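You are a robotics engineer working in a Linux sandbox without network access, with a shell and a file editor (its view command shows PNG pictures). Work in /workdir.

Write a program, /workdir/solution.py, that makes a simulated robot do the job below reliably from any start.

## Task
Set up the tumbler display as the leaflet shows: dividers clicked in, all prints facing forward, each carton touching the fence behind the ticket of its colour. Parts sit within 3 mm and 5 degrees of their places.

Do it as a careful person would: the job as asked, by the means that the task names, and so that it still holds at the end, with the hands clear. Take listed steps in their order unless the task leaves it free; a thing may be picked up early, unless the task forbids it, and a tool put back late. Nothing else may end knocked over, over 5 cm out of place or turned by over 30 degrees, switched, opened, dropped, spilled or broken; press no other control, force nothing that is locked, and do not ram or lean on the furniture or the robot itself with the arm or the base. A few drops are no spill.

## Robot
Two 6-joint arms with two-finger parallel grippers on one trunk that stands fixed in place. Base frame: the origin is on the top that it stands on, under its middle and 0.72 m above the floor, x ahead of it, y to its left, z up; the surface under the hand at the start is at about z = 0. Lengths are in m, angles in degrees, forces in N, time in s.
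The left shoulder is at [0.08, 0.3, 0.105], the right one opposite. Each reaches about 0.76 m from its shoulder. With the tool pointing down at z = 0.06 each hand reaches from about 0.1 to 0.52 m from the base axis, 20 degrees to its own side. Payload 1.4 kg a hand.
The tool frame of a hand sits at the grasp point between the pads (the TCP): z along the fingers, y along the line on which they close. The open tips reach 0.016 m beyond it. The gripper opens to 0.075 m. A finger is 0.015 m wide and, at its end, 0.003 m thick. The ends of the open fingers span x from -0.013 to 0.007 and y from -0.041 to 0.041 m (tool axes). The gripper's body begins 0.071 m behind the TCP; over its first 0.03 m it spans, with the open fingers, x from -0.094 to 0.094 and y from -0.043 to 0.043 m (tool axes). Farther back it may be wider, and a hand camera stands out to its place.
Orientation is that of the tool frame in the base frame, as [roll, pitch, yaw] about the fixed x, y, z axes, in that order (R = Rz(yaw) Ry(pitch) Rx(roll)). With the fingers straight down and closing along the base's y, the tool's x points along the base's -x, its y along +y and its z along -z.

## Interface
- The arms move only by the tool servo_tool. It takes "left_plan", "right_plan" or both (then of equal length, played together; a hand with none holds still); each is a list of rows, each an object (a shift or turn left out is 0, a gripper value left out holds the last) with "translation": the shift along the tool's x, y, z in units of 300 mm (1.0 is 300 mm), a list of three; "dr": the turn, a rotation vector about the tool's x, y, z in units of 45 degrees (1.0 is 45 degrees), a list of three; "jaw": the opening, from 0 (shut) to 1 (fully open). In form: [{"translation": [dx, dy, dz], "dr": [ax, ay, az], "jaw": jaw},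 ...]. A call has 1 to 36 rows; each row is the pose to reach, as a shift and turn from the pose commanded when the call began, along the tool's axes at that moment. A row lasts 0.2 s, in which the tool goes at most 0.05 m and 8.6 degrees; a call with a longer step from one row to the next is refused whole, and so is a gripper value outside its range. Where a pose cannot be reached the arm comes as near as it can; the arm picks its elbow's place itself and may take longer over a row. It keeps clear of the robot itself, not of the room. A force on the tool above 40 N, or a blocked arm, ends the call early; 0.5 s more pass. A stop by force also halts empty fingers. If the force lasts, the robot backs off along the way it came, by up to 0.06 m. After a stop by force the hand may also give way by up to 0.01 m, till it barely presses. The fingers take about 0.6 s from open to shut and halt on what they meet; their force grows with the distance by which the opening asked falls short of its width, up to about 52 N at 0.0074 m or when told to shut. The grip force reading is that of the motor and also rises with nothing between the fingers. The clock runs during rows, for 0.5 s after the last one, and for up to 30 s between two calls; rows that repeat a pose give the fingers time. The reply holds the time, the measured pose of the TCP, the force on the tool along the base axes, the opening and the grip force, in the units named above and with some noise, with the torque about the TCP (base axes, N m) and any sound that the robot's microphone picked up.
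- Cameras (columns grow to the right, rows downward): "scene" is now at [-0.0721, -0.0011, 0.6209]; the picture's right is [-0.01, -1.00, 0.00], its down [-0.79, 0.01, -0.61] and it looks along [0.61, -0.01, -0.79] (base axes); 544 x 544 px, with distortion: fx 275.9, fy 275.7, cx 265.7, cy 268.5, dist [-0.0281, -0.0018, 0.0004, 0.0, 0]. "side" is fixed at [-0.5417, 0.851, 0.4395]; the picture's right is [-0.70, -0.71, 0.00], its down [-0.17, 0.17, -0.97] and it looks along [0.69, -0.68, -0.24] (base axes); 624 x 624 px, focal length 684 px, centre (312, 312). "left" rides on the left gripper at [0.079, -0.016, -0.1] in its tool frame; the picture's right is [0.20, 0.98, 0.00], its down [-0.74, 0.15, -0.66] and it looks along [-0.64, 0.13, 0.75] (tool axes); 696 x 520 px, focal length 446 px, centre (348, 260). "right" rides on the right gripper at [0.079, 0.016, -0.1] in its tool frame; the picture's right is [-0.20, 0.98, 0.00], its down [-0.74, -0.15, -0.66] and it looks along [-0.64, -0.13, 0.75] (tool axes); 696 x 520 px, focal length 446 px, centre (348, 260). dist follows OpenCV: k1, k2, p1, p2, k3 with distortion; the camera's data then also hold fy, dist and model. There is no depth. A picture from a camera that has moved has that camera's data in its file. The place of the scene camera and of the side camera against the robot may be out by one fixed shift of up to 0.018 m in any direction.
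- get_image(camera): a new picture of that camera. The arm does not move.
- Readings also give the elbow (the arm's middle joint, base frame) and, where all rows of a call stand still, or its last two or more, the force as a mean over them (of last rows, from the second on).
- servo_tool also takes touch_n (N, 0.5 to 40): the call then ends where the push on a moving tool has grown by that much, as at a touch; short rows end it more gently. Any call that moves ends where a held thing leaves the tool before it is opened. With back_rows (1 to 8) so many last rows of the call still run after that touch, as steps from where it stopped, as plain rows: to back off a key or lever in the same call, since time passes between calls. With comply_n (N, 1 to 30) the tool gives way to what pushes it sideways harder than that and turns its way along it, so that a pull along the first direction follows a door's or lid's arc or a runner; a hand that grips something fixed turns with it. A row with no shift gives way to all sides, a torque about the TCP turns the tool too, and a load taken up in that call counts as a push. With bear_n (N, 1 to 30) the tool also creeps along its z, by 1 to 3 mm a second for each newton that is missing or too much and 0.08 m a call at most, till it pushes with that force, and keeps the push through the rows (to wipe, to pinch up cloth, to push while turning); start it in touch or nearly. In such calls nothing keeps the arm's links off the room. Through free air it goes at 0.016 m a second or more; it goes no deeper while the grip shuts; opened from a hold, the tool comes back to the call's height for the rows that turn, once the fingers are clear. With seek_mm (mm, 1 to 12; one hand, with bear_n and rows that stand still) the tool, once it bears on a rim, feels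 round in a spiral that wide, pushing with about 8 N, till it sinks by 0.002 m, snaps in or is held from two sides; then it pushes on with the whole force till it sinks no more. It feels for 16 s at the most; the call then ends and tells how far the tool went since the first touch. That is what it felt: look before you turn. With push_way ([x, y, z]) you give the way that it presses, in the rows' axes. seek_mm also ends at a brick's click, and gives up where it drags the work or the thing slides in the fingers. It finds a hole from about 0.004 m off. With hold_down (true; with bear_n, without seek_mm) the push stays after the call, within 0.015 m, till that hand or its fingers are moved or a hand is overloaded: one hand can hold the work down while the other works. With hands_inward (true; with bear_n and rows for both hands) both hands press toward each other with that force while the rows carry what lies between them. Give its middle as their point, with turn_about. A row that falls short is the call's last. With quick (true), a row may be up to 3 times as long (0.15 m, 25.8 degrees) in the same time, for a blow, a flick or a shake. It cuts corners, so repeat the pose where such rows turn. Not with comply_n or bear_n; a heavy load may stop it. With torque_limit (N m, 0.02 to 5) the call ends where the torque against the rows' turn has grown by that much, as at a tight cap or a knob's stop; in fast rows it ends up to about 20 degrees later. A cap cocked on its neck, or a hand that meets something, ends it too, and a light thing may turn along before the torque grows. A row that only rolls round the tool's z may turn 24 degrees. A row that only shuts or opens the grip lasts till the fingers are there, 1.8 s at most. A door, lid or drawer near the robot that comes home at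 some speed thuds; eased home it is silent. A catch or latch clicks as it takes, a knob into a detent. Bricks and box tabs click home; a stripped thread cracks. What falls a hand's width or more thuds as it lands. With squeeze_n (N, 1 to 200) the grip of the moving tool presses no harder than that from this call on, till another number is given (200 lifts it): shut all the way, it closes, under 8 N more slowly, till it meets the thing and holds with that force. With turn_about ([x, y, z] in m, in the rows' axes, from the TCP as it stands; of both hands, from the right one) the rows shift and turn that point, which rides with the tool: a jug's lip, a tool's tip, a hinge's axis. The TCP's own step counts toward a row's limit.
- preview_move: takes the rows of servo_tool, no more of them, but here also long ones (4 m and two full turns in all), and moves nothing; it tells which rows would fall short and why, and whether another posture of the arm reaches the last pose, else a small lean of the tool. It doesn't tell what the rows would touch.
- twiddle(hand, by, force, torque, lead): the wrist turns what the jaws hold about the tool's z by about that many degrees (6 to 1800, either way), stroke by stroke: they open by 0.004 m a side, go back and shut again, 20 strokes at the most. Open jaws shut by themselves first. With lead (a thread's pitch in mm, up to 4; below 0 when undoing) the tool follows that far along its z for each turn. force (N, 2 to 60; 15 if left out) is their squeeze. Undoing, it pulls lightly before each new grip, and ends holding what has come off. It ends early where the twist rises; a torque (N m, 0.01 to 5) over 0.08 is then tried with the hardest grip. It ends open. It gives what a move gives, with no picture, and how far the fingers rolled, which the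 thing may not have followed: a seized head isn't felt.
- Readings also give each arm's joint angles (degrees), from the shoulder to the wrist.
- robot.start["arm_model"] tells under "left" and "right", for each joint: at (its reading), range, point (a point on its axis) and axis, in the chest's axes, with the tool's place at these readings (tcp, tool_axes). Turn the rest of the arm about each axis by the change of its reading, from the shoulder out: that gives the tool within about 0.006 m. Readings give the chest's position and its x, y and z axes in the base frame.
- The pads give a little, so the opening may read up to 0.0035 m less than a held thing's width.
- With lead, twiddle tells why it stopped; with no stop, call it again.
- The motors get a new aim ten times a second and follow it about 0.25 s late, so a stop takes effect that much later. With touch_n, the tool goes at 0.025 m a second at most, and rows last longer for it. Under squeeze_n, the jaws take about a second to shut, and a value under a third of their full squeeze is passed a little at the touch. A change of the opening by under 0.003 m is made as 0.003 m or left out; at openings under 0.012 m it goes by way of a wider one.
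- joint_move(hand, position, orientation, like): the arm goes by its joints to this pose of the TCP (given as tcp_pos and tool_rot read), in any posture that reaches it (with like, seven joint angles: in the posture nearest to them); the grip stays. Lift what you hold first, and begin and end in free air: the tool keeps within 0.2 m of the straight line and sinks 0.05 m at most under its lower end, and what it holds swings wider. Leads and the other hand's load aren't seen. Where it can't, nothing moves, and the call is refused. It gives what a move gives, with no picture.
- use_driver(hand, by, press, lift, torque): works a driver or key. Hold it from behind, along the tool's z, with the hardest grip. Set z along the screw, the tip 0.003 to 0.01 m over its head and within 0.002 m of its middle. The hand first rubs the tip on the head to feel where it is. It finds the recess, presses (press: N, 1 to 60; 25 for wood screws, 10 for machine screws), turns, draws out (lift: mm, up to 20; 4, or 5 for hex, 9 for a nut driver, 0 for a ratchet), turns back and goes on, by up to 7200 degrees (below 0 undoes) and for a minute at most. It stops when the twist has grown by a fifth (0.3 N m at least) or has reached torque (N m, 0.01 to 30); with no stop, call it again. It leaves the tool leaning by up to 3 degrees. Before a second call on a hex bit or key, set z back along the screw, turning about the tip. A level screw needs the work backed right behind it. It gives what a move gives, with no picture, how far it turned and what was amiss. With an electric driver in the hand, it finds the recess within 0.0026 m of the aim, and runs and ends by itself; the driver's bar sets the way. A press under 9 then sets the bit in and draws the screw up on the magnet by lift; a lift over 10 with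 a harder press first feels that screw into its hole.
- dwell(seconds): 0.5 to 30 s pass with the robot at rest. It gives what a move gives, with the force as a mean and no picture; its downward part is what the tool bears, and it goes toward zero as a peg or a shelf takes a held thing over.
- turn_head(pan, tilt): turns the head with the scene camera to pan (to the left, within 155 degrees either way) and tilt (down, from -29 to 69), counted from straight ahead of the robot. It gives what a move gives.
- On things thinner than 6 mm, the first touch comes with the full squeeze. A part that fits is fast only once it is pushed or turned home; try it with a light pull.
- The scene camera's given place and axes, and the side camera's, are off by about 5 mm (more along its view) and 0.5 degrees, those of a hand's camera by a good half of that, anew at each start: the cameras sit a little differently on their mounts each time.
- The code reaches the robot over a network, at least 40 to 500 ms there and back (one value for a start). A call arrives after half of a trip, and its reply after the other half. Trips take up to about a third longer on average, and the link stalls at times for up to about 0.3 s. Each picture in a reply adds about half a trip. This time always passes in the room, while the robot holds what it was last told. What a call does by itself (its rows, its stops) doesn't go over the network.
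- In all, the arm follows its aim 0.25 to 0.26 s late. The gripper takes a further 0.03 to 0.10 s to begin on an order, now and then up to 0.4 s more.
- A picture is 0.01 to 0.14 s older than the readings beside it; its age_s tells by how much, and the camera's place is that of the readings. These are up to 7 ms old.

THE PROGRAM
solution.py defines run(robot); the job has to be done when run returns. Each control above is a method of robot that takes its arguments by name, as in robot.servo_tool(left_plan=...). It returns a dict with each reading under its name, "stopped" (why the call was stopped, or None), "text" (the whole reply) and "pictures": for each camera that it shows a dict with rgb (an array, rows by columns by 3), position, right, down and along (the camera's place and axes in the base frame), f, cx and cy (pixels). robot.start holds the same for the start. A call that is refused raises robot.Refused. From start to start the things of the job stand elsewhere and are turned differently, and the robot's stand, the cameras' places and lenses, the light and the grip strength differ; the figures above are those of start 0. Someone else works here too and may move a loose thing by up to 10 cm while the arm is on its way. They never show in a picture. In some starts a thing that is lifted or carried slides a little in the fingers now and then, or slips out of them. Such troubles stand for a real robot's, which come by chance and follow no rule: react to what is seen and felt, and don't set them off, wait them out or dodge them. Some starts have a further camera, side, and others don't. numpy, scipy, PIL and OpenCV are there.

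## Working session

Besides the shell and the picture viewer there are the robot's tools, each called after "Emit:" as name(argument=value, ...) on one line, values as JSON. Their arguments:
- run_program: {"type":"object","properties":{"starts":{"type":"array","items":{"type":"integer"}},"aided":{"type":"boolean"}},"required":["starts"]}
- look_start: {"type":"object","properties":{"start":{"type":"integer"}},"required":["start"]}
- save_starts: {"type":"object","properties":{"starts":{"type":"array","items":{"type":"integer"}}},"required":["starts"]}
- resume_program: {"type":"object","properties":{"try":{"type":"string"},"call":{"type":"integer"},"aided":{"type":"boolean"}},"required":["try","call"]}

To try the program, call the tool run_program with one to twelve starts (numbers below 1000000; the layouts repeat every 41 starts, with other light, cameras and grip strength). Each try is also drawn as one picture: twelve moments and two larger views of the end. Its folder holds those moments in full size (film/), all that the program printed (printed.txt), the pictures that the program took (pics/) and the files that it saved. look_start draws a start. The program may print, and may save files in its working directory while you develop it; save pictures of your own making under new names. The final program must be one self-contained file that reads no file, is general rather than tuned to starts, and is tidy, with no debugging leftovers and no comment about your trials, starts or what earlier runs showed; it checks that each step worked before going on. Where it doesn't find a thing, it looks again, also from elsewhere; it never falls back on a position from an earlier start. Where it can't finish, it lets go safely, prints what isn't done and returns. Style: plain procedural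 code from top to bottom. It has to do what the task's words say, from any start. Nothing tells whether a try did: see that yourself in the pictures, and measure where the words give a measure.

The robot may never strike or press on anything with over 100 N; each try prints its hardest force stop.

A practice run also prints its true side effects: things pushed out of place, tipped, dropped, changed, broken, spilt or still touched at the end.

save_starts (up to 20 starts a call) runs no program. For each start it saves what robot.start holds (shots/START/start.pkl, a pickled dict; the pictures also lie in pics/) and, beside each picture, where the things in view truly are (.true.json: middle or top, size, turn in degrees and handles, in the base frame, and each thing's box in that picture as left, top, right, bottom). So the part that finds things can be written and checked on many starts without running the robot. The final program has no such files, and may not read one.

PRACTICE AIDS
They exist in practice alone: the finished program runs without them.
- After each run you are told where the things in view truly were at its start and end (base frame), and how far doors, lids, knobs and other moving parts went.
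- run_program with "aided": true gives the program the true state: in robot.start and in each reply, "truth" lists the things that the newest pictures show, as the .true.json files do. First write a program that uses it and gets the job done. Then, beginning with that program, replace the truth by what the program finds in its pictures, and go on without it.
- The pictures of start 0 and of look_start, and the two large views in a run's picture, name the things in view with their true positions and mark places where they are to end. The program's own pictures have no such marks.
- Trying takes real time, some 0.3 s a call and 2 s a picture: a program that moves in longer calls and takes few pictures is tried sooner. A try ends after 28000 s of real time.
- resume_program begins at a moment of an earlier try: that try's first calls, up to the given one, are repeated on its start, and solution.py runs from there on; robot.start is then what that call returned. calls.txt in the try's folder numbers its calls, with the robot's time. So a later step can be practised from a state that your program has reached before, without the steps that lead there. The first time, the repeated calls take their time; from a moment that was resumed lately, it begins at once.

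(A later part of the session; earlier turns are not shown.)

```bash
cd /workdir/src; cat m_steps* z_run* i_cartons*
```

```text
# ---------------------------------------------------------------- the steps


def held():
    """The hands that hold a part, each with that part."""
    return [(hand, name) for hand in HANDS for name in riders_of(hand)]


def ease_of_held(hand, name, places):
    """How easily a held part gets to each of these places with the grip that the hand has on it."""
    kind, grasp = THINGS[name]['kind'], (inv(THINGS[name]['at'])[None], 0, ARMS[hand]['away'][None])
    return ease(hand, setting(kind, places[:, None], grasp), HANDLING[kind]['loose'], obstacles(), PRESS.get(kind))[:, 0]


def set_in(hand, name, base, goal, depth):
    set_thing('place', base, goal, [0] * 6, depth=depth)
    THINGS[name].update(home=goal, nudges=0)
    park(other(hand))
    {'carton': shelve, 'ticket': insert_ticket}.get(THINGS[name]['kind'], insert)(hand, name)


def in_rack(hand, name):
    """The rack of a held plate, its place there and the depth of that slot; None if the hand can't bring it there."""
    for rack in [rack for rack, slots in RACKS.items() if name in slots]:
        places = RACKS[rack][name] @ turn(2, [0, np.pi])
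        eases = ease_of_held(hand, name, pose_of(rack) @ places)
        if eases.max() > 0:
            return rack, places[eases.argmax()], SHAPES[rack]['blocks'][0][0][2] * MM - places[0, 2, 3]
    return None


def lay_down(hand, name):
    """Puts a held part on a free spot of the table; on its side, if it can't be stood there."""
    look_at_held(hand, name)
    places = free_places(name)
    if ease_of_held(hand, name, places).max() <= 0:
        places = np.concatenate([places, on_a_side(places)])
    set_down(hand, name, places[ease_of_held(hand, name, places).argmax()])


def put_back(hand, name):
    """Puts a held part back: a plate in its rack if the hand gets there, else on the table."""
    DEV.say('PUT BACK', name)  #D
    if in_rack(hand, name):
        set_in(hand, name, *in_rack(hand, name))
    else:
        lay_down(hand, name)


def fetch(kind, x):
    """Takes a part for a step. A carton that no grasp brings straight to its place is turned on the table first."""
    goals, aside = homes(kind, x), []
    for turns in range(6):
        for name in parts_for(kind, x) * 3 * (kind == 'carton'):
            if not face_front(name):
                inspect(name, nearer_first(pose_of(name)[:3, 3]), FACE_ON)
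                face_front(name)
        plans = {name: best_grasp(name, pose_of('deck') @ goals) for name in parts_for(kind, x)}
        name = max(plans, key=lambda name: plans[name][0] + 9 * (THINGS[name]['on'] == 'deck'))
        score, hand, chosen, _ = plans[name]
        if kind != 'carton' or in_lane(name) or score > 0.5 or turns == 5:
            break
        spot, better = free_spot(name, pose_of('deck') @ goals[0])
        if better > score + 0.2:
            move_carton(name, spot)
        elif score > -1 or not make_room(name, 0.16, aside):
            break
    DEV.say('PLAN', name, x, score, hand, f(GRASPS[kind][0][chosen]))  #D
    if score < -1:
        raise Trouble(f'no hand can bring the {name} to its place')
    park(other(hand))
    take(hand, name, chosen)


def check_table():
    """Looks whether the loose things still stand where they were, and finds them again if they don't."""
    view = take_view('scene')
    for name in ['deck', 'leaflet stand'] + CARTONS:
        if name in THINGS and THINGS[name]['on'] is None and not locate(view, name):
            THINGS[name]['lost'] |= visible(view, carry(pose_of(name), marks_of(name, np.eye(4))[0][1])).mean() > 0.5
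    survey()


def do_step(steps):
    """Does the first of these steps of the leaflet."""
    kind, x = steps[0]
    goals = homes(kind, x)
    check_table()
    for hand, name in held():
        if kind == 'carton':
            face_front(name)
        THINGS[name]['retries'] += 1
        awkward = THINGS[name]['retries'] > 2 or ease_of_held(hand, name, pose_of('deck') @ goals).max() <= 0
        if name not in parts_for(kind, x) or awkward and (name in CARTONS or in_rack(hand, name)):
            put_back(hand, name)
    for name in parts_for(kind, x):
        if kind == 'ticket' and THINGS[name]['on'] == 'deck':
            straighten(name)
            return THINGS[name].update(done=steps[0])
    if not held():
        for name in filter(lies, CARTONS):
            stand_up(name)
        if kind == 'ticket' and len(riders_of('ticket rack')) == 3 and not read_tickets():
            for name in riders_of('ticket rack') + ['ticket rack']:
                del THINGS[name]
            raise Trouble('the tickets are not where they seemed to be')
        arrange(steps)
        fetch(kind, x)
    hand, name = held()[0]
    set_in(hand, name, 'deck', goals[ease_of_held(hand, name, pose_of('deck') @ goals).argmax()], HANDLING[kind]['depth'])
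    THINGS[name].update(done=steps[0], home=goals[0])
    DEV.say('DONE', name, f(offset(name)))  #D


def review(*kinds):
    """Looks over the parts of these kinds, and stands upright what leans. Gives the steps that have to be done again."""
    check_table()
    for kind in kinds:
        names = [name for name, thing in THINGS.items() if thing['kind'] == kind and thing.get('done')]
        for name in names if kind in NUDGES else ():
            straighten(name)
        wrong = [name for name in names if kind not in NUDGES and not check_seat(name)]
        DEV.say('REVIEW', kind, wrong)  #D
        if wrong:
            return [THINGS[name].pop('done') for name in wrong]
    return []


def get_clear(hand):
    """Takes a hand away from where it was working and parks it. It keeps what it holds, but for a carton in its lane."""
    arm = ARMS[hand]
    with suppress(Trouble):
        for name in riders_of(hand):
            rise = 0.018 - pose_of(name)[2, 3] if in_lane(name) else max(0.005, 0.06 - pose_of(name)[2, 3])
            glide(hand, [shift(z=rise) @ pose_of(hand)])
            if in_lane(name):
                set_thing(name, 'deck', inv(pose_of('deck')) @ pose_of(name), (3, 5, 3, 3, 3, 3))
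        if not riders_of(hand) and arm['away'] is not None:
            let_go(hand, min(OPENING, arm['width'] + 0.015))
    with suppress(Trouble):
        park(hand)


def recover():
    """Gets the hands clear after something went wrong, and finds again what is lost."""
    WORLD['unknown'] = []
    for hand in sorted(HANDS, key=lambda hand: ARMS[hand]['away'] is not None):
        get_clear(hand)
    for _, name in held():
        THINGS[name]['lost'] = False
        slid(name, SLID)
    check_table()
    for name in [name for name, thing in THINGS.items() if thing.get('lost') and name not in missing()]:
        doubt(name, (3, 1, 5, 5, 3, 1))
        for hands in (nearer_first(pose_of(name)[:3, 3]), nearer_first(pose_of(name)[:3, 3])[::-1]):
            if THINGS[name]['lost'] and inspect(name, hands):
                THINGS[name]['lost'] = False


def persist(action, *arguments):
    """Does something, and after trouble tries it again."""
    for attempt in range(8):
        try:
            if attempt:
                recover()
            return action(*arguments)
        except (Trouble, WORLD['robot'].Refused) as trouble:
            print('Trouble:', trouble)
            last = trouble
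    raise Trouble(last)

def set_up(steps):
    """Works off the steps. The display is looked over once the cartons are in, and again at the end."""
    for hand in HANDS:
        drive(hand, way_up(hand), 0.025, 7)
        calibrate(hand)
    persist(get_to_know)
    for _ in range(2 * len(STEPS)):
        persist(do_step, steps)
        if steps.pop(0)[0] == 'carton' and steps == STEPS[-3:]:
            steps[:0] = persist(review, 'carton', 'fence')
        if not steps:
            steps[:0] = persist(review, 'carton', 'header', 'fence', 'ticket', 'carton')
        if not steps:
            return
    raise Trouble('parts keep coming out of place')


def run(robot):
    begin(robot)
    steps = list(STEPS)
    try:
        set_up(steps)
        print('The display is set up.')
    except (Trouble, robot.Refused) as trouble:
        left = ', '.join(f'the {kind} at {x} mm' for kind, x in steps)
        print(f'Not done: {left or "the last check"} ({trouble}).')
    for action in (put_back, lay_down):
        with suppress(Trouble):
            persist(lambda: [action(hand, name) for hand, name in held()])
    for hand in HANDS:
        get_clear(hand)

# ---------------------------------------------------------------- the cartons


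def free_places(name):
    """Poses for a carton on the bare table, clear of all else."""
    places = place(RANDOM.uniform(0.15, 0.48, 3000), RANDOM.uniform(-0.6, 0.6, 3000), RANDOM.uniform(-np.pi, np.pi, 3000))
    places = places[gap(carry(places, spots([0], [0], (10, 120))), 0.04, obstacles(name)[1:]) > 0.035]
    view, round_it = take_view('scene'), carry(places, spots((-55, 0, 55), (-55, 0, 55), [1]))
    seen = visible(view, round_it.reshape(-1, 3)).reshape(-1, 9)
    bare = pixel(painted(view, ['table', 'wood']), project(view, carry(inv(pose_of(view['camera'])), round_it)))
    return places[(seen & ~bare).sum(1) < 2][:250]


def free_spot(name, goal):
    """A pose on the table to which a hand can bring a carton: one from which a hand can take it on to its goal,
    or without a goal, one that is out of the deck's way. Also gives the score of the worse of those grasps."""
    places = free_places(name)
    first = grasp_scores(name, pose_of(name)[None], places).max((0, 2))
    second = first if goal is None else np.maximum(grasp_scores(name, places, goal[None]).max((0, 2)), -3)
    far = norm(places[:, :2, 3] - pose_of('deck')[:2, 3], axis=1)
    k = (first + second + (8 * np.minimum(far, 0.45) if goal is None else -far)).argmax()
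    return places[k], min(first[k], second[k])


def on_a_side(places):
    """Poses for a carton that lies at these places, on one side or another."""
    return places @ LYING @ turn(2, np.arange(len(places)) * 90 * DEG)


def look_at_held(hand, name):
    """Looks how a part sits in the fingers, ever more widely. Tells by how much it has swung there."""
    before = THINGS[name]['at']
    for sizes in (IN_HAND, SWUNG, SWUNG):
        slid(name, sizes)
        if look([hand, 'scene'], name):
            break
    return norm(twist(inv(before) @ THINGS[name]['at'])[3:])


def set_down(hand, name, spot):
    """Puts a held carton on a spot of the table."""
    travel(hand, reach(hand, shift(z=0.04) @ spot @ inv(THINGS[name]['at'])))
    if look_at_held(hand, name) > 12 * DEG:
        raise Trouble(f'the {name} has swung in the fingers')
    if glide(hand, [shift(z=z) @ spot @ inv(THINGS[name]['at']) for z in (0.03, 0.004, -0.004)], 0.004):
        raise Trouble(f'the hand met something with the {name}')
    DEV.say('  set', f(inv(spot) @ pose_of(name)), ARMS[hand]['force'])  #D
    glide(hand, [pose_of(hand)])
    set_thing(name, None, shift(*(pose_of(name) - spot)[:2, 3]) @ spot, (4, 4, 0.1, 0, 0, 3))
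    let_go(hand, HANDLING['carton']['loose'])
    if not look([hand, 'scene'], name):
        lose(name)


def move_carton(name, spot):
    _, hand, grasp, _ = best_grasp(name, spot[None])
    DEV.say('TURN', name, hand, f(spot))  #D
    park(other(hand))
    take(hand, name, grasp)
    set_down(hand, name, spot)


def make_room(name, within, aside):
    """Moves the nearest carton that can be moved away from a thing, but for those set aside before.
    Tells whether there was one."""
    far = {carton: norm(pose_of(carton)[:2, 3] - pose_of(name)[:2, 3]) for carton in CARTONS}
    for carton in sorted(CARTONS, key=far.get):
        if THINGS[carton]['on'] is None and 0 < far[carton] < within and carton not in aside and not lies(carton):
            spot, score = free_spot(carton, None)
            if score > -1:
                aside.append(carton)
                move_carton(carton, spot)
                return True
    return False


def stand_up(name):
    """Stands a carton that has fallen over on its foot again. Where no grasp does that, it is first turned as it lies."""
    vote, aside = 0, []
    for hand in nearer_first(pose_of(name)[:3, 3]) * 2:
        if abs(vote) < 0.5 and inspect(name, [hand]):
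            vote += read_ends(take_view(hand), name)
            DEV.say('  ends', name, vote)  #D
    if not vote:
        lose(name)
    if vote < 0:
        set_thing(name, None, pose_of(name) @ shift(z=0.125) @ turn(1, np.pi), ON_TABLE, votes=np.zeros(4))
    for _ in range(5):
        spot, score = free_spot(name, None)
        if score > -0.2:
            return move_carton(name, spot)
        places = free_places(name)
        scores = np.minimum(grasp_scores(name, pose_of(name)[None], on_a_side(places)).max((0, 2)),
                            grasp_scores(name, on_a_side(places), places[::-1]).max((0, 2)))
        if score > -1 and (aside or scores.max() < score + 0.2):
            return move_carton(name, spot)
        if scores.max() > -1:
            aside.append(name)
            move_carton(name, on_a_side(places)[scores.argmax()])
        elif not make_room(name, 0.2, aside):
            break
    raise Trouble(f'no hand can stand the {name} up')


def find_lane(hand, name):
    """Brings a held carton over its lane and lowers it between the dividers, one edge first."""
    pose_for = partial(entering, 'carton', 1, 1)
    approach(hand, tool_for(name, pose_for((0.011, 0.008, 0.075), lean=0)), 'place')
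    eyes = observe(hand, name)
    measure(eyes, name)
    if THINGS[name]['votes'].argmax():
        raise Trouble(f'the {name} faces the wrong way')
    rim = 0.046
    for x in (-0.003, -0.006, 0, -0.009):
        glide(hand, [tool_for(name, pose_for((x, 0.008, z), lean=0)) for z in (0.062, 0.056)], 0.005)
        measure(eyes, name)
        settle(hand, tool_for(name, pose_for((x, 0.008, rim + 0.006), lean=0)), pose_of('place')[:3, 3] + (0, 0, 0.052))
        put(hand, name, [(pose_for((x, 0.008, rim + z), tilt, 0), (0, 0, 0)) for x, z, tilt in
                         ((x, 0.006, 1), (x, -0.0045, 1), (0.004, -0.0055, 1), (0.004, -0.007, 0), (0.001, -0.008, 0))])
        at, rests = feel(hand, name, 0, partial(pose_for, tilt=0, lean=0), np.array([0.001, 0.008, rim]), (0, 0, -1), -0.03, 2)
        if not rests:
            glide(hand, [tool_for(name, pose_for((0, 0.008, z), 0)) for z in (0.027, 0.007)], 0.005)
            return eyes
        rim = np.clip(at[2], 0.039, 0.05)
    raise Trouble(f'the {name} does not find its lane')


def push_up(hand, name, x):
    """Feels for the deck under a held carton and then for the fence before it.
    One that is held by its sides would swing in the fingers, so it goes only just as far as the fence."""
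    pose_for, at = partial(entering, 'carton', 0, 1, tilt=0), np.array([x, 0.008, 0.007])
    swings = abs(THINGS[name]['at'][1, 0]) > 0.5
    settle(hand, tool_for(name, pose_for(at)), pose_of('place')[:3, 3])
    at[2] = feel(hand, name, 0, pose_for, at, (0, 0, -1), 0.006, 1.4)[0][2] + 0.001
    at[1] = feel(hand, name, 0, pose_for, at, (0, -1, 0), 0.0018 if swings else 0.008, 2)[0][1]
    stages = [(0.001, 1, 0, 0.3), (0.002, 1, 0, 0.7)] if swings else [(0.001, 1, 1, 0.5), (0.002, 0, 0.5, 1), (0.002, 0, 0, 1)]
    put(hand, name, [(pose_for(at - (0, 0, z), lean=lean), (0, -force, -down)) for z, lean, force, down in stages], step=0.002)
    DEV.say('  pushed', f(offset(name)))  #D
    DEV.check(name)  #D


def shelve(hand, name):
    """Stands a held carton in the middle of its lane and slides it up to the fence, foot first."""
    eyes, x = observe(hand, name) if in_lane(name) else find_lane(hand, name), 0
    THINGS['fence']['nudges'] = 0
    if measure(eyes, name)[2] > 0.022:
        raise Trouble(f'the {name} does not go down in its lane')
    for _ in range(4):
        push_up(hand, name, x)
        miss = measure(eyes, name)[0]
        if abs(miss) < 0.001:
            break
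        x = np.clip(x - 0.5 * miss, -0.0015, 0.0015)
    THINGS[name]['seatings'] = THINGS[name].get('seatings', 0) + 1
    release(hand, name, 0.0024 if THINGS[name]['seatings'] < 3 else np.inf)
```

```bash
cd /workdir/src; cat a_geometry* b_shapes* c_vision*
```

```text
import re
from contextlib import suppress
from functools import partial

import cv2
import numpy as np
from numpy.linalg import inv, norm
from scipy.ndimage import grey_erosion
from scipy.optimize import linear_sum_assignment
from scipy.spatial.transform import Rotation

MM, DEG = 0.001, np.pi / 180
RANDOM = np.random.default_rng(1)

# ---------------------------------------------------------------- poses


def turn(axis, angle):
    """The pose (or poses) turned about the x, y or z axis."""
    angle = np.asarray(angle, float)
    T = np.zeros(angle.shape + (4, 4))
    i, j = (axis + 1) % 3, (axis + 2) % 3
    T[..., axis, axis] = T[..., 3, 3] = 1
    T[..., i, i] = T[..., j, j] = np.cos(angle)
    T[..., j, i] = np.sin(angle)
    T[..., i, j] = -np.sin(angle)
    return T


def shift(x=0.0, y=0.0, z=0.0):
    p = np.stack(np.broadcast_arrays(x, y, z), -1)
    T = np.zeros(p.shape[:-1] + (4, 4)) + np.eye(4)
    T[..., :3, 3] = p
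    return T


def place(x, y, yaw, z=0.0):
    return shift(x, y, z) @ turn(2, yaw)


def pose(R, p):
    T = np.eye(4)
    T[:3, :3], T[:3, 3] = Rotation.from_matrix(R).as_matrix(), p
    return T


def nudge(v):
    """The pose for a shift v[:3] and a rotation vector v[3:]."""
    T = shift(*v[:3])
    T[:3, :3] = Rotation.from_rotvec(v[3:]).as_matrix()
    return T


def twist(T):
    """The shift and the rotation vector of a pose."""
    return np.r_[T[:3, 3], Rotation.from_matrix(T[:3, :3]).as_rotvec()]


def carry(T, points):
    return points @ np.swapaxes(T[..., :3, :3], -1, -2) + T[..., None, :3, 3]


def yaw_of(T):
    return np.arctan2(T[..., 1, 0], T[..., 0, 0])


def wrap(angle):
    return (angle + np.pi) % (2 * np.pi) - np.pi


# ---------------------------------------------------------------- the arms

HANDS = ('left', 'right')
SIDE = {'left': -1, 'right': 1}
BASE = {'left': np.array([0.06, 0.3, 0.105]), 'right': np.array([0.06, -0.3, 0.105])}
SHOULDER, UPPER, FORE, WRIST, BEND = 0.02, 0.264, 0.25224, 0.0745, 0.24005
TOOL = np.array([0.044, 0.0, 0.1657])
LOW = np.array([-148, -88, 22, -88, -80, -118]) * DEG
HIGH = np.array([148, 118, 175, 88, 80, 118]) * DEG
OPENING = 0.075


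def joint_frames(hand, q):
    """The frame after each of the six joints, and then the tool."""
    q = np.moveaxis(np.asarray(q, float), -1, 0)
    frames = [shift(*BASE[hand]) @ turn(2, q[0])]
    frames.append(frames[-1] @ shift(SHOULDER) @ turn(1, q[1]))
    frames.append(frames[-1] @ shift(z=UPPER) @ turn(1, q[2] - BEND))
    frames.append(frames[-1] @ shift(z=FORE) @ turn(1, q[3] + BEND))
    frames.append(frames[-1] @ shift(z=WRIST) @ turn(0, q[4]))
    frames.append(frames[-1] @ turn(2, q[5]))
    return frames + [frames[-1] @ shift(*TOOL)]


def fk(hand, q):
    return joint_frames(hand, q)[6]


def ik(hand, T):
    """Joint angles for tool poses. A pose out of reach gives an elbow beyond its limit."""
    R = T[..., :3, :3]
    w = T[..., :3, 3] - R @ TOOL - BASE[hand]
    pan = np.arctan2(w[..., 1], w[..., 0])
    M = turn(2, -pan)[..., :3, :3] @ R
    pitch = np.arctan2(M[..., 0, 2], M[..., 2, 2]) % (2 * np.pi)
    r = np.hypot(w[..., 0], w[..., 1]) - SHOULDER - WRIST * np.sin(pitch)
    z = w[..., 2] - WRIST * np.cos(pitch)
    elbow = np.arccos(np.clip((r * r + z * z - UPPER ** 2 - FORE ** 2) / (2 * UPPER * FORE), -1, 1))
    lift = np.arctan2(r, z) - np.arctan2(FORE * np.sin(elbow), UPPER + FORE * np.cos(elbow))
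    return np.stack([pan, lift, elbow + BEND, pitch - lift - elbow - BEND,
                     -np.arcsin(np.clip(M[..., 1, 2], -1, 1)), np.arctan2(M[..., 1, 0], M[..., 1, 1])], -1)


def jacobian(hand, q):
    """Shift and turn of the tool, along the base axes, for a turn of each joint."""
    frames = joint_frames(hand, q)
    axes = np.stack([F[..., :3, k] for F, k in zip(frames, (2, 1, 1, 1, 0, 2))], -2)
    levers = frames[6][..., None, :3, 3] - np.stack([F[..., :3, 3] for F in frames[:6]], -2)
    return np.swapaxes(np.concatenate([np.cross(axes, levers), axes], -1), -1, -2)


def angles_near(hand, T, q):
    """The joint angles for the tool pose T that lie next to q."""
    weight = np.repeat([1, 0.1], 3)
    for _ in range(2):
        now = fk(hand, q)
        miss = np.r_[T[:3, 3] - now[:3, 3], twist(T @ inv(now))[3:]] * weight
        J = jacobian(hand, q) * weight[:, None]
        q = q + np.linalg.solve(J.T @ J + 1e-5 * np.eye(6), J.T @ miss)
    return q


def slack(q):
    """Degrees that are left to the nearest joint limit."""
    return np.minimum(q - LOW, HIGH - q).min(-1) / DEG


def camera_mount(hand):
    s = SIDE[hand]
    R = [[-0.2029 * s, -0.7386, -0.6429], [0.9792, -0.153 * s, -0.1332 * s], [0, -0.6565, 0.7543]]
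    return pose(R, (0.0787, 0.01625 * s, -0.1))


# Balls (x, y, z, radius in mm) that cover the links, by the frame that they ride in.
LINK_BALLS = {1: [(0, 0, 70, 48), (0, 0, 130, 48), (0, 0, 190, 48), (0, 0, 264, 62)],
              2: [(-40, 0, 50, 50), (-32, 0, 105, 40), (-22, 0, 155, 40), (-11, 0, 205, 40), (0, 0, 252, 48)],
              3: [(-50, 0, 74, 38), (-72, 0, 74, 36), (-45, 0, 30, 30)]}
FINGER_BALLS = [(1, 0, 11, 5), (1, 1, 0, 6), (-8, 1, 0, 5), (0, 2, -15, 8), (-16, 2, -15, 8), (-27, 1, -16, 5),
                (-3, 6, -32, 11), (-27, 6, -32, 11), (-40, 2, -31, 6), (-6, 11, -52, 14), (-30, 11, -52, 14), (-48, 11, -55, 14)]
FINGERS = 2 * len(FINGER_BALLS)


def hand_balls(hand, width):
    s = SIDE[hand]
    balls = [(x, k * (y + width / 2 / MM), z, r) for x, y, z, r in FINGER_BALLS for k in (-1, 1)]
    balls += [(x, y, -81, 21) for x in (-11, -44, -77) for y in (-28, 0, 28)]
    balls += [(-85, y, -80, 12) for y in (-35, -12, 12, 35)] + [(-44, 0, z, 32) for z in (-115, -145, -175, -195)]
    balls += [(88, 18 * s, -113, 21), (58, 14 * s, -117, 12), (34, 10 * s, -119, 12), (8, 6 * s, -120, 12)]
    return np.array(balls) * MM


def arm_balls(hand, q, at_tool):
    """Centres and radii of the balls of a whole arm, with the given ones at its tool."""
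    frames = joint_frames(hand, q)
    parts = [(frames[k], np.array(b) * MM) for k, b in LINK_BALLS.items()] + [(frames[6], at_tool)]
    return np.concatenate([carry(T, b[:, :3]) for T, b in parts], -2), np.concatenate([b[:, 3] for _, b in parts])


def box(T, size, at=(0, 0, 0)):
    """A box of a size in mm that stands on the point `at` (mm) of the frame T."""
    half = np.array(size) * MM / 2
    return inv(T @ shift(*np.array(at) * MM) @ shift(z=half[2])), half


def gap(centres, radii, boxes):
    """The least distance between each set of balls and the boxes."""
    points = np.ascontiguousarray(centres.reshape(-1, 3).T, np.float32)
    least = np.ones(points.shape[1], np.float32)
    for to_box, half in boxes:
        to_box = to_box.astype(np.float32)
        d = np.abs(to_box[:3, :3] @ points + to_box[:3, 3:]) - half[:, None].astype(np.float32)
        out = np.maximum(d, 0)
        least = np.minimum(least, np.sqrt((out * out).sum(0)) + np.minimum(d.max(0), 0))
    return (least.reshape(centres.shape[:-1]) - radii).min(-1)

# ---------------------------------------------------------------- shapes of the things
# In mm, in a frame at the middle of a thing's foot: x along it, z up, its front toward -y.

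SIZE = {'deck': (250, 172, 18), 'header': (210, 4, 190), 'divider': (108, 4, 56), 'fence': (210, 3, 36),
        'ticket': (48, 3, 38), 'carton': (56, 56, 125)}
RIDGE = ((224, 12, 38), (0, 72, 0))
# Slots in the deck: middle, length along x and y, and height of the rim.
DECK_SLOTS = ([(0, 72, 211.4, 5.2, 38), (0, -52, 211.6, 4.2, 18)]
              + [(x, 8, 5.2, 81.2, 18) for x in (-99, -33, 33, 99)] + [(x, -75, 49.3, 4.2, 18) for x in (-66, 0, 66)])


def ring(x, y, length, width, z):
    corners = [(x + a * length / 2, y + b * width / 2, z) for a, b in ((-1, -1), (1, -1), (1, 1), (-1, 1))]
    return [(corners[i - 1], corners[i]) for i in range(4)]


def box_edges(size, at=(0, 0, 0)):
    low, high = ring(at[0], at[1], *size[:2], at[2]), ring(at[0], at[1], *size[:2], at[2] + size[2])
    return low + high + [(a[0], b[0]) for a, b in zip(low, high)]


def shape(edges, blocks, step=4, darks=()):
    """Points along the edges with their directions, and the solid blocks.
    A dark edge has a dark hollow to its left, seen from above."""
    points, ways, dark = [], [], []
    for k, (a, b) in enumerate(np.array(list(edges) + list(darks), float)):
        n = max(1, int(norm(b - a) / step))
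        points += [a + (b - a) * (i + 0.5) / n for i in range(n)]
        ways += [(b - a) / norm(b - a)] * n
        dark += [k >= len(edges)] * n
    return {'points': np.array(points) * MM, 'ways': np.array(ways), 'dark': np.array(dark), 'blocks': blocks}


def plate(size, radius=0, tab=None):
    """An upright plate with round upper corners, which may stand on a tab (length, height)."""
    length, thick, height = size
    foot, low = tab or (length, 0)
    half = [(0, 0), (foot / 2, 0), (foot / 2, low), (length / 2, low)]
    half += [(length / 2 - radius * (1 - np.cos(a)), height - radius * (1 - np.sin(a))) for a in np.arange(4) * 30 * DEG]
    half.append((0, height))
    lines = [(a, b) for a, b in zip(half, half[1:]) if a != b]
    edges = [((k * a[0], y, a[1]), (k * b[0], y, b[1])) for a, b in lines for k in (-1, 1) for y in (-thick / 2, thick / 2)]
    corners = {half[1], half[3], half[-2]} - ({half[-2]} if radius else set())
    edges += [((k * x, -thick / 2, z), (k * x, thick / 2, z)) for x, z in corners for k in (-1, 1)]
    blocks = [((min(foot, length - 2 * radius), thick, height), (0, 0, 0)),
              ((length, thick, height - low - radius), (0, 0, low))]
    return shape(edges, blocks[:2 if radius else 1], 2 + length / 100)


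def joined(parts):
    """One shape for several, each at its pose."""
    return {'points': np.vstack([carry(T, part['points']) for part, T in parts]),
            'ways': np.vstack([part['ways'] @ T[:3, :3].T for part, T in parts]),
            'dark': np.concatenate([part['dark'] for part, _ in parts])}


def block(size, at=(0, 0, 0)):
    return shape(box_edges(size, at), [(size, at)], 3)


SHAPES = {
    'deck': shape(box_edges(SIZE['deck']) + box_edges((224, 12, 20), (0, 72, 18)) + [((-125, -64, 18), (125, -64, 18))],
                  [(SIZE['deck'], (0, 0, 0)), RIDGE], 5, sum((ring(*slot) for slot in DECK_SLOTS), [])),
    'header': plate(SIZE['header']),
    'divider': plate(SIZE['divider'], 11.5, (80, 10)),
    'fence': plate(SIZE['fence'], 5),
    'ticket': plate(SIZE['ticket']),
    'carton': block(SIZE['carton']),
    'header rack': block((227, 71, 21), (0, -22.5, 0)),
    'divider rack': block((100, 150, 15.5)),
    'ticket rack': block((192, 26, 15)),
    'leaflet stand': shape([((-210, 0, 0), (210, 0, 0))], []),
    'leaflet': block((420, 3, 306)),
    'spot': shape(ring(0, 0, 200, 200, 20) + ring(0, 0, 70, 70, 20), []),
}

# Room to stay out of: the brackets at the racks' ends, and what may stand behind the header's rack and the leaflet.
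KEEP_OUT = {'header rack': [((271, 24, 11), (0, -22.5, 0)), ((700, 400, 150), (-100, 320, 0))],
            'divider rack': [((24, 194, 11), (0, 0, 0))], 'ticket rack': [((236, 22, 11), (0, 0, 0))],
            'leaflet': [((420, 250, 306), (0, 125, 0))]}
LEAFLET_LEAN = turn(0, -30 * DEG)
# A carton that has fallen over, against the point of the table under its middle.
LYING = shift(0, 0.0625, 0.028) @ turn(0, 90 * DEG)
# The parts that stand in each rack, with the places of their slots.
RACKS = {'header rack': {'header': shift(z=0.005), 'fence': shift(0, -0.046, 0.005)},
         'divider rack': {f'divider {k + 1}': shift(0, 0.04 * k - 0.06, 0.006) for k in range(4)},
         'ticket rack': {f'ticket {k + 1}': shift(0.062 * (k - 1), 0, 0.005) for k in range(3)},
         'leaflet stand': {'leaflet': LEAFLET_LEAN}}

# ---------------------------------------------------------------- fitting shapes to pictures

WAYS = 8
FINGER_PARTS = [[(5, 0, 16), (6.3, 3, 16), (-7, 0, 16), (-7, 3, 16), (6.3, 7.5, -11), (6.3, 0, -11), (-29, 0, -11)],
                [(6.3, 7.5, -11), (6.3, 0, -11), (-29, 0, -11), (6.5, 29, -62), (6.5, 0, -62), (-70, 0, -62)]]


def make_view(picture):
    """Prepares a picture: straightened, with the distance to the nearest edge of each direction
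    and with the depth up to which each pixel has a free view."""
    rgb = np.ascontiguousarray(picture['rgb'], np.uint8)
    K = np.array([[picture['f'], 0, picture['cx']], [0, picture.get('fy', picture['f']), picture['cy']], [0, 0, 1]])
    clear = np.zeros(rgb.shape[:2], np.uint8)
    clear[4:-4, 4:-4] = 1
    if picture.get('dist') is not None:
        rgb, clear = (cv2.undistort(a, K, np.array(picture['dist'], float)) for a in (rgb, clear))
    smooth = cv2.GaussianBlur(rgb.astype(np.float32), (0, 0), 0.8)
    tone = np.sqrt(smooth + 12) * 0.2
    gx, gy = cv2.Sobel(tone, -1, 1, 0) / 4, cv2.Sobel(tone, -1, 0, 1) / 4
    best = (gx * gx + gy * gy).argmax(2)[..., None]
    gx, gy = (np.take_along_axis(g, best, 2)[..., 0] for g in (gx, gy))
    weak = max(0.03, 3.5 * np.median(np.hypot(gx, gy)))
    edge = cv2.Canny((gx * 4000).astype(np.int16), (gy * 4000).astype(np.int16), weak * 4000, weak * 6500,
                     L2gradient=True) > 0
    way = np.arctan2(gy, gx) * WAYS / np.pi
    far = [cv2.distanceTransform((~(edge & (np.abs((way - k + WAYS / 2) % WAYS - WAYS / 2) < 0.85))).astype(np.uint8),
                                 cv2.DIST_L2, 3) for k in range(WAYS)]
    T = pose(np.c_[picture['right'], picture['down'], picture['along']], picture['position'])
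    return {'rgb': smooth, 'tone': tone, 'far': np.stack(far), 'weak': weak, 'K': K, 'T': T,
            'free': clear * np.float32(9)}


def project(view, points):
    """Pixels of points that are given in the camera's frame."""
    return points[..., :2] / np.maximum(points[..., 2:], 0.005) * np.diag(view['K'])[:2] + view['K'][:2, 2]


def pixel(image, uv):
    """The image's values at these pixels; the border stands for what lies outside."""
    u = np.clip(np.rint(uv[..., 0]), 0, image.shape[1] - 1).astype(int)
    v = np.clip(np.rint(uv[..., 1]), 0, image.shape[0] - 1).astype(int)
    return image[v, u]


def mask_fingers(view, mount, width):
    mask = np.zeros(view['free'].shape, np.uint8)
    for part in FINGER_PARTS:
        for side in (-1, 1):
            corners = (np.array(part) * MM + (0, width / 2, 0)) * (1, side, 1)
            cv2.fillConvexPoly(mask, cv2.convexHull(project(view, carry(inv(mount), corners)).astype(np.int32)), 1)
    mask[455:] = 1
    view['free'][cv2.dilate(mask, np.ones((9, 9))) > 0] = 0


def mask_balls(view, centres, radii):
    """Marks what lies behind these balls (in the camera's frame) as hidden."""
    depth = np.full_like(view['free'], 9)
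    for k in np.argsort(-centres[:, 2]):
        if centres[k, 2] > 0.5 * norm(centres[k]):
            size = view['K'][0, 0] * (radii[k] + 0.004) * norm(centres[k]) / centres[k, 2] ** 2
            cv2.circle(depth, project(view, centres[k]).astype(int).tolist(), int(size) + 1, centres[k, 2], -1)
    view['free'] = np.minimum(view['free'], depth)


def hidden(points, eye, boxes):
    """Which of the points the boxes hide from the eye."""
    out = np.zeros(len(points), bool)
    for to_box, half in boxes:
        p = carry(to_box, points)
        ray = carry(to_box, eye[None]) - p + 1e-12
        a, b = (0.0001 - half - p) / ray, (half - 0.0001 - p) / ray
        enter, leave = np.minimum(a, b).max(1), np.maximum(a, b).min(1)
        out |= (enter < leave) & (leave > 0) & (enter < 1)
    return out


def small_moves(v):
    """Poses for many shifts v[:, :3] and rotation vectors v[:, 3:]."""
    T = shift(*v[:, :3].T)
    T[:, :3, :3] = Rotation.from_rotvec(v[:, 3:]).as_matrix()
    return T


def in_sight(view, model, T, boxes):
    """The model's points that the camera can see with the thing at T, in its frame: which, where, and normals."""
    points = carry(T, model['points'])
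    uv = project(view, points)
    along = project(view, points + model['ways'] @ T[:3, :3].T * MM) - uv
    normals = along[:, ::-1] * (1, -1) / (norm(along, axis=1)[:, None] + 1e-9)
    seen = (points[:, 2] > 0.02) & (points[:, 2] < pixel(view['free'], uv))
    seen &= norm(along, axis=1) * points[:, 2] > 0.135 * MM * view['K'][0, 0]
    seen[seen] = ~hidden(model['points'][seen], inv(T)[:3, 3], boxes)
    return np.flatnonzero(seen), uv[seen], normals[seen]


def edge_offsets(view, uv, normals, dark, reach):
    """How far along its normal each point lies from an edge in the picture, and whether there is one."""
    steps = np.arange(-reach - 1.5, reach + 1.6, 0.5)
    at = (uv[:, None] + steps[:, None] * normals[:, None]).astype(np.float32)
    side = (normals[:, None, ::-1] * (1.2, -1.2)).astype(np.float32)
    line = sum(cv2.remap(view['tone'], at + k * side, None, cv2.INTER_LINEAR, borderMode=cv2.BORDER_REPLICATE)
               for k in (-1, 0, 1)) / 3
    change = line[:, 4:] - line[:, :-4]
    strength = np.where(dark[:, None], -change.mean(2), np.sqrt((change ** 2).mean(2)))
    steps, mid = steps[3:-3], strength[:, 1:-1]
    peak = (mid >= strength[:, :-2]) & (mid > strength[:, 2:]) & (mid > 0.6 * view['weak'])
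    k = (peak * np.sqrt(np.abs(mid)) * np.exp(-(steps / reach) ** 2)).argmax(1)
    rows = np.arange(len(k))
    a, b, c = strength[rows, k], strength[rows, k + 1], strength[rows, k + 2]
    return steps[k] + np.clip(0.25 * (a - c) / (a - 2 * b + c - 1e-9), -0.5, 0.5), peak[rows, k]


def refine(view, model, T, spread, z, boxes):
    """Draws the model onto the edges near it. The pose is T moved by spread @ z, with z of unit variance."""
    info, share, count = np.eye(len(z)), 0.0, 0
    for reach in (5, 3.5, 2.5, 2):
        now = T @ nudge(spread @ z)
        k, uv, normals = in_sight(view, model, now, boxes)
        if len(k) < 8:
            return z, info, 0.0, 0
        offsets, found = edge_offsets(view, uv, normals, model['dark'][k], reach)
        tries = T @ small_moves((z + 0.001 * np.eye(len(z))) @ spread.T)
        J = ((project(view, carry(tries, model['points'][k])) - uv) * normals).sum(2).T / 0.001
        step = np.zeros(len(z))
        for _ in range(4):
            miss = offsets - J @ step
            weight = found / (1 + (miss * 4 / reach) ** 2) / (1 + len(k) / 150)
            info = np.eye(len(z)) + J.T @ (J * weight[:, None])
            step = np.linalg.solve(info, J.T @ (weight * offsets) - z)
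        z = z + step
        share, count = np.mean(found * np.exp(-(offsets - J @ step) ** 2 / 2)), len(k)
    return z, info, share, count


def fit(view, model, T, spread, boxes):
    """Finds a thing near the pose T in the camera's frame; the columns of spread are its likely errors.
    The boxes, in the thing's frame, may hide it. Gives z, its information, the share of the
    edge points that were found and their number."""
    n = spread.shape[1]
    k, uv, normals = in_sight(view, model, T, boxes)
    if len(k) < 8:
        return np.zeros(n), np.eye(n), 0.0, 0
    some = RANDOM.permutation(len(k))[:160]
    points = model['points'][k[some]].astype(np.float32)
    ways = np.rint(np.arctan2(normals[some, 1], normals[some, 0]) * WAYS / np.pi).astype(int) % WAYS
    J = (project(view, carry(T @ small_moves(0.01 * spread.T), points)) - uv[some]).reshape(n, -1) / 0.01
    sizes, axes = np.linalg.eigh(J @ J.T / len(some))
    sizes = np.sqrt(np.maximum(sizes, 1e-9))
    axes, sizes = axes[:, sizes > 0.5], sizes[sizes > 0.5]
    rows, columns = view['free'].shape
    caution = 0.003 + 0.35 / len(k)
    far = np.where(view['free'] > carry(T, points)[:, 2].mean(), view['far'], -1).reshape(-1, columns)
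    Z, blur = np.zeros((1, len(sizes))), max(sizes.max(initial=0), 2.0)
    scatter, many = np.full(len(sizes), 1.3), 3000 if blur > 8 else 600
    while blur > 2:
        blur = max(min(blur * 0.5, 16), 2)
        Z = np.vstack([Z, Z[RANDOM.integers(len(Z), size=many)] + RANDOM.normal(size=(many, len(sizes))) * scatter])
        at = project(view, carry((T @ small_moves(Z @ (spread @ axes).T)).astype(np.float32), points))
        at[..., 1] = np.clip(at[..., 1], 0, rows - 1) + ways * rows
        distance = pixel(far, at)
        score = np.where(distance < 0, 0.3, np.maximum(0, 1 - distance / (2 * blur))).mean(1) - caution * (Z * Z).sum(1)
        order = np.argsort(-score)[:300]
        kept = []
        for i in order:
            if len(kept) < 12 and all(norm((Z[i] - Z[j]) * sizes) > blur for j in kept):
                kept.append(i)
        Z, scatter, many = Z[kept], np.minimum(0.55 * blur / sizes, 0.7), 1200
    fits = [refine(view, model, T, spread, axes @ z, boxes) for z in Z[:4]]
    return max(fits, key=lambda f: f[2] * min(1, f[3] / len(k)) ** 0.5 - caution * f[0] @ f[0])


def finger_shape(hand, width):
    """The edges of the two fingers that stand out against the room in the hand's camera, in the tool's frame."""
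    edges = []
    for side in (-1, 1):
        lines = [((6.1, 3.4, 12.5), (6.3, 7, -8)), ((6.3, 8.9, -14.5), (6.5, 19, -39))]
        if side * SIDE[hand] * 0.01625 < width / 2 - 0.004:
            lines += [((2.8, 0, 16.1), (-4.9, 0, 16)), ((-9.7, 0.1, 12.5), (-38.9, 1.1, -23.2))]
        for k, line in enumerate(lines):
            line = (np.array(line) + (0, width / 2 / MM, 0)) * (1, side, 1)
            edges.append(line[::side if k > 1 else -side])
    return shape([], [], 1.5, edges)
```

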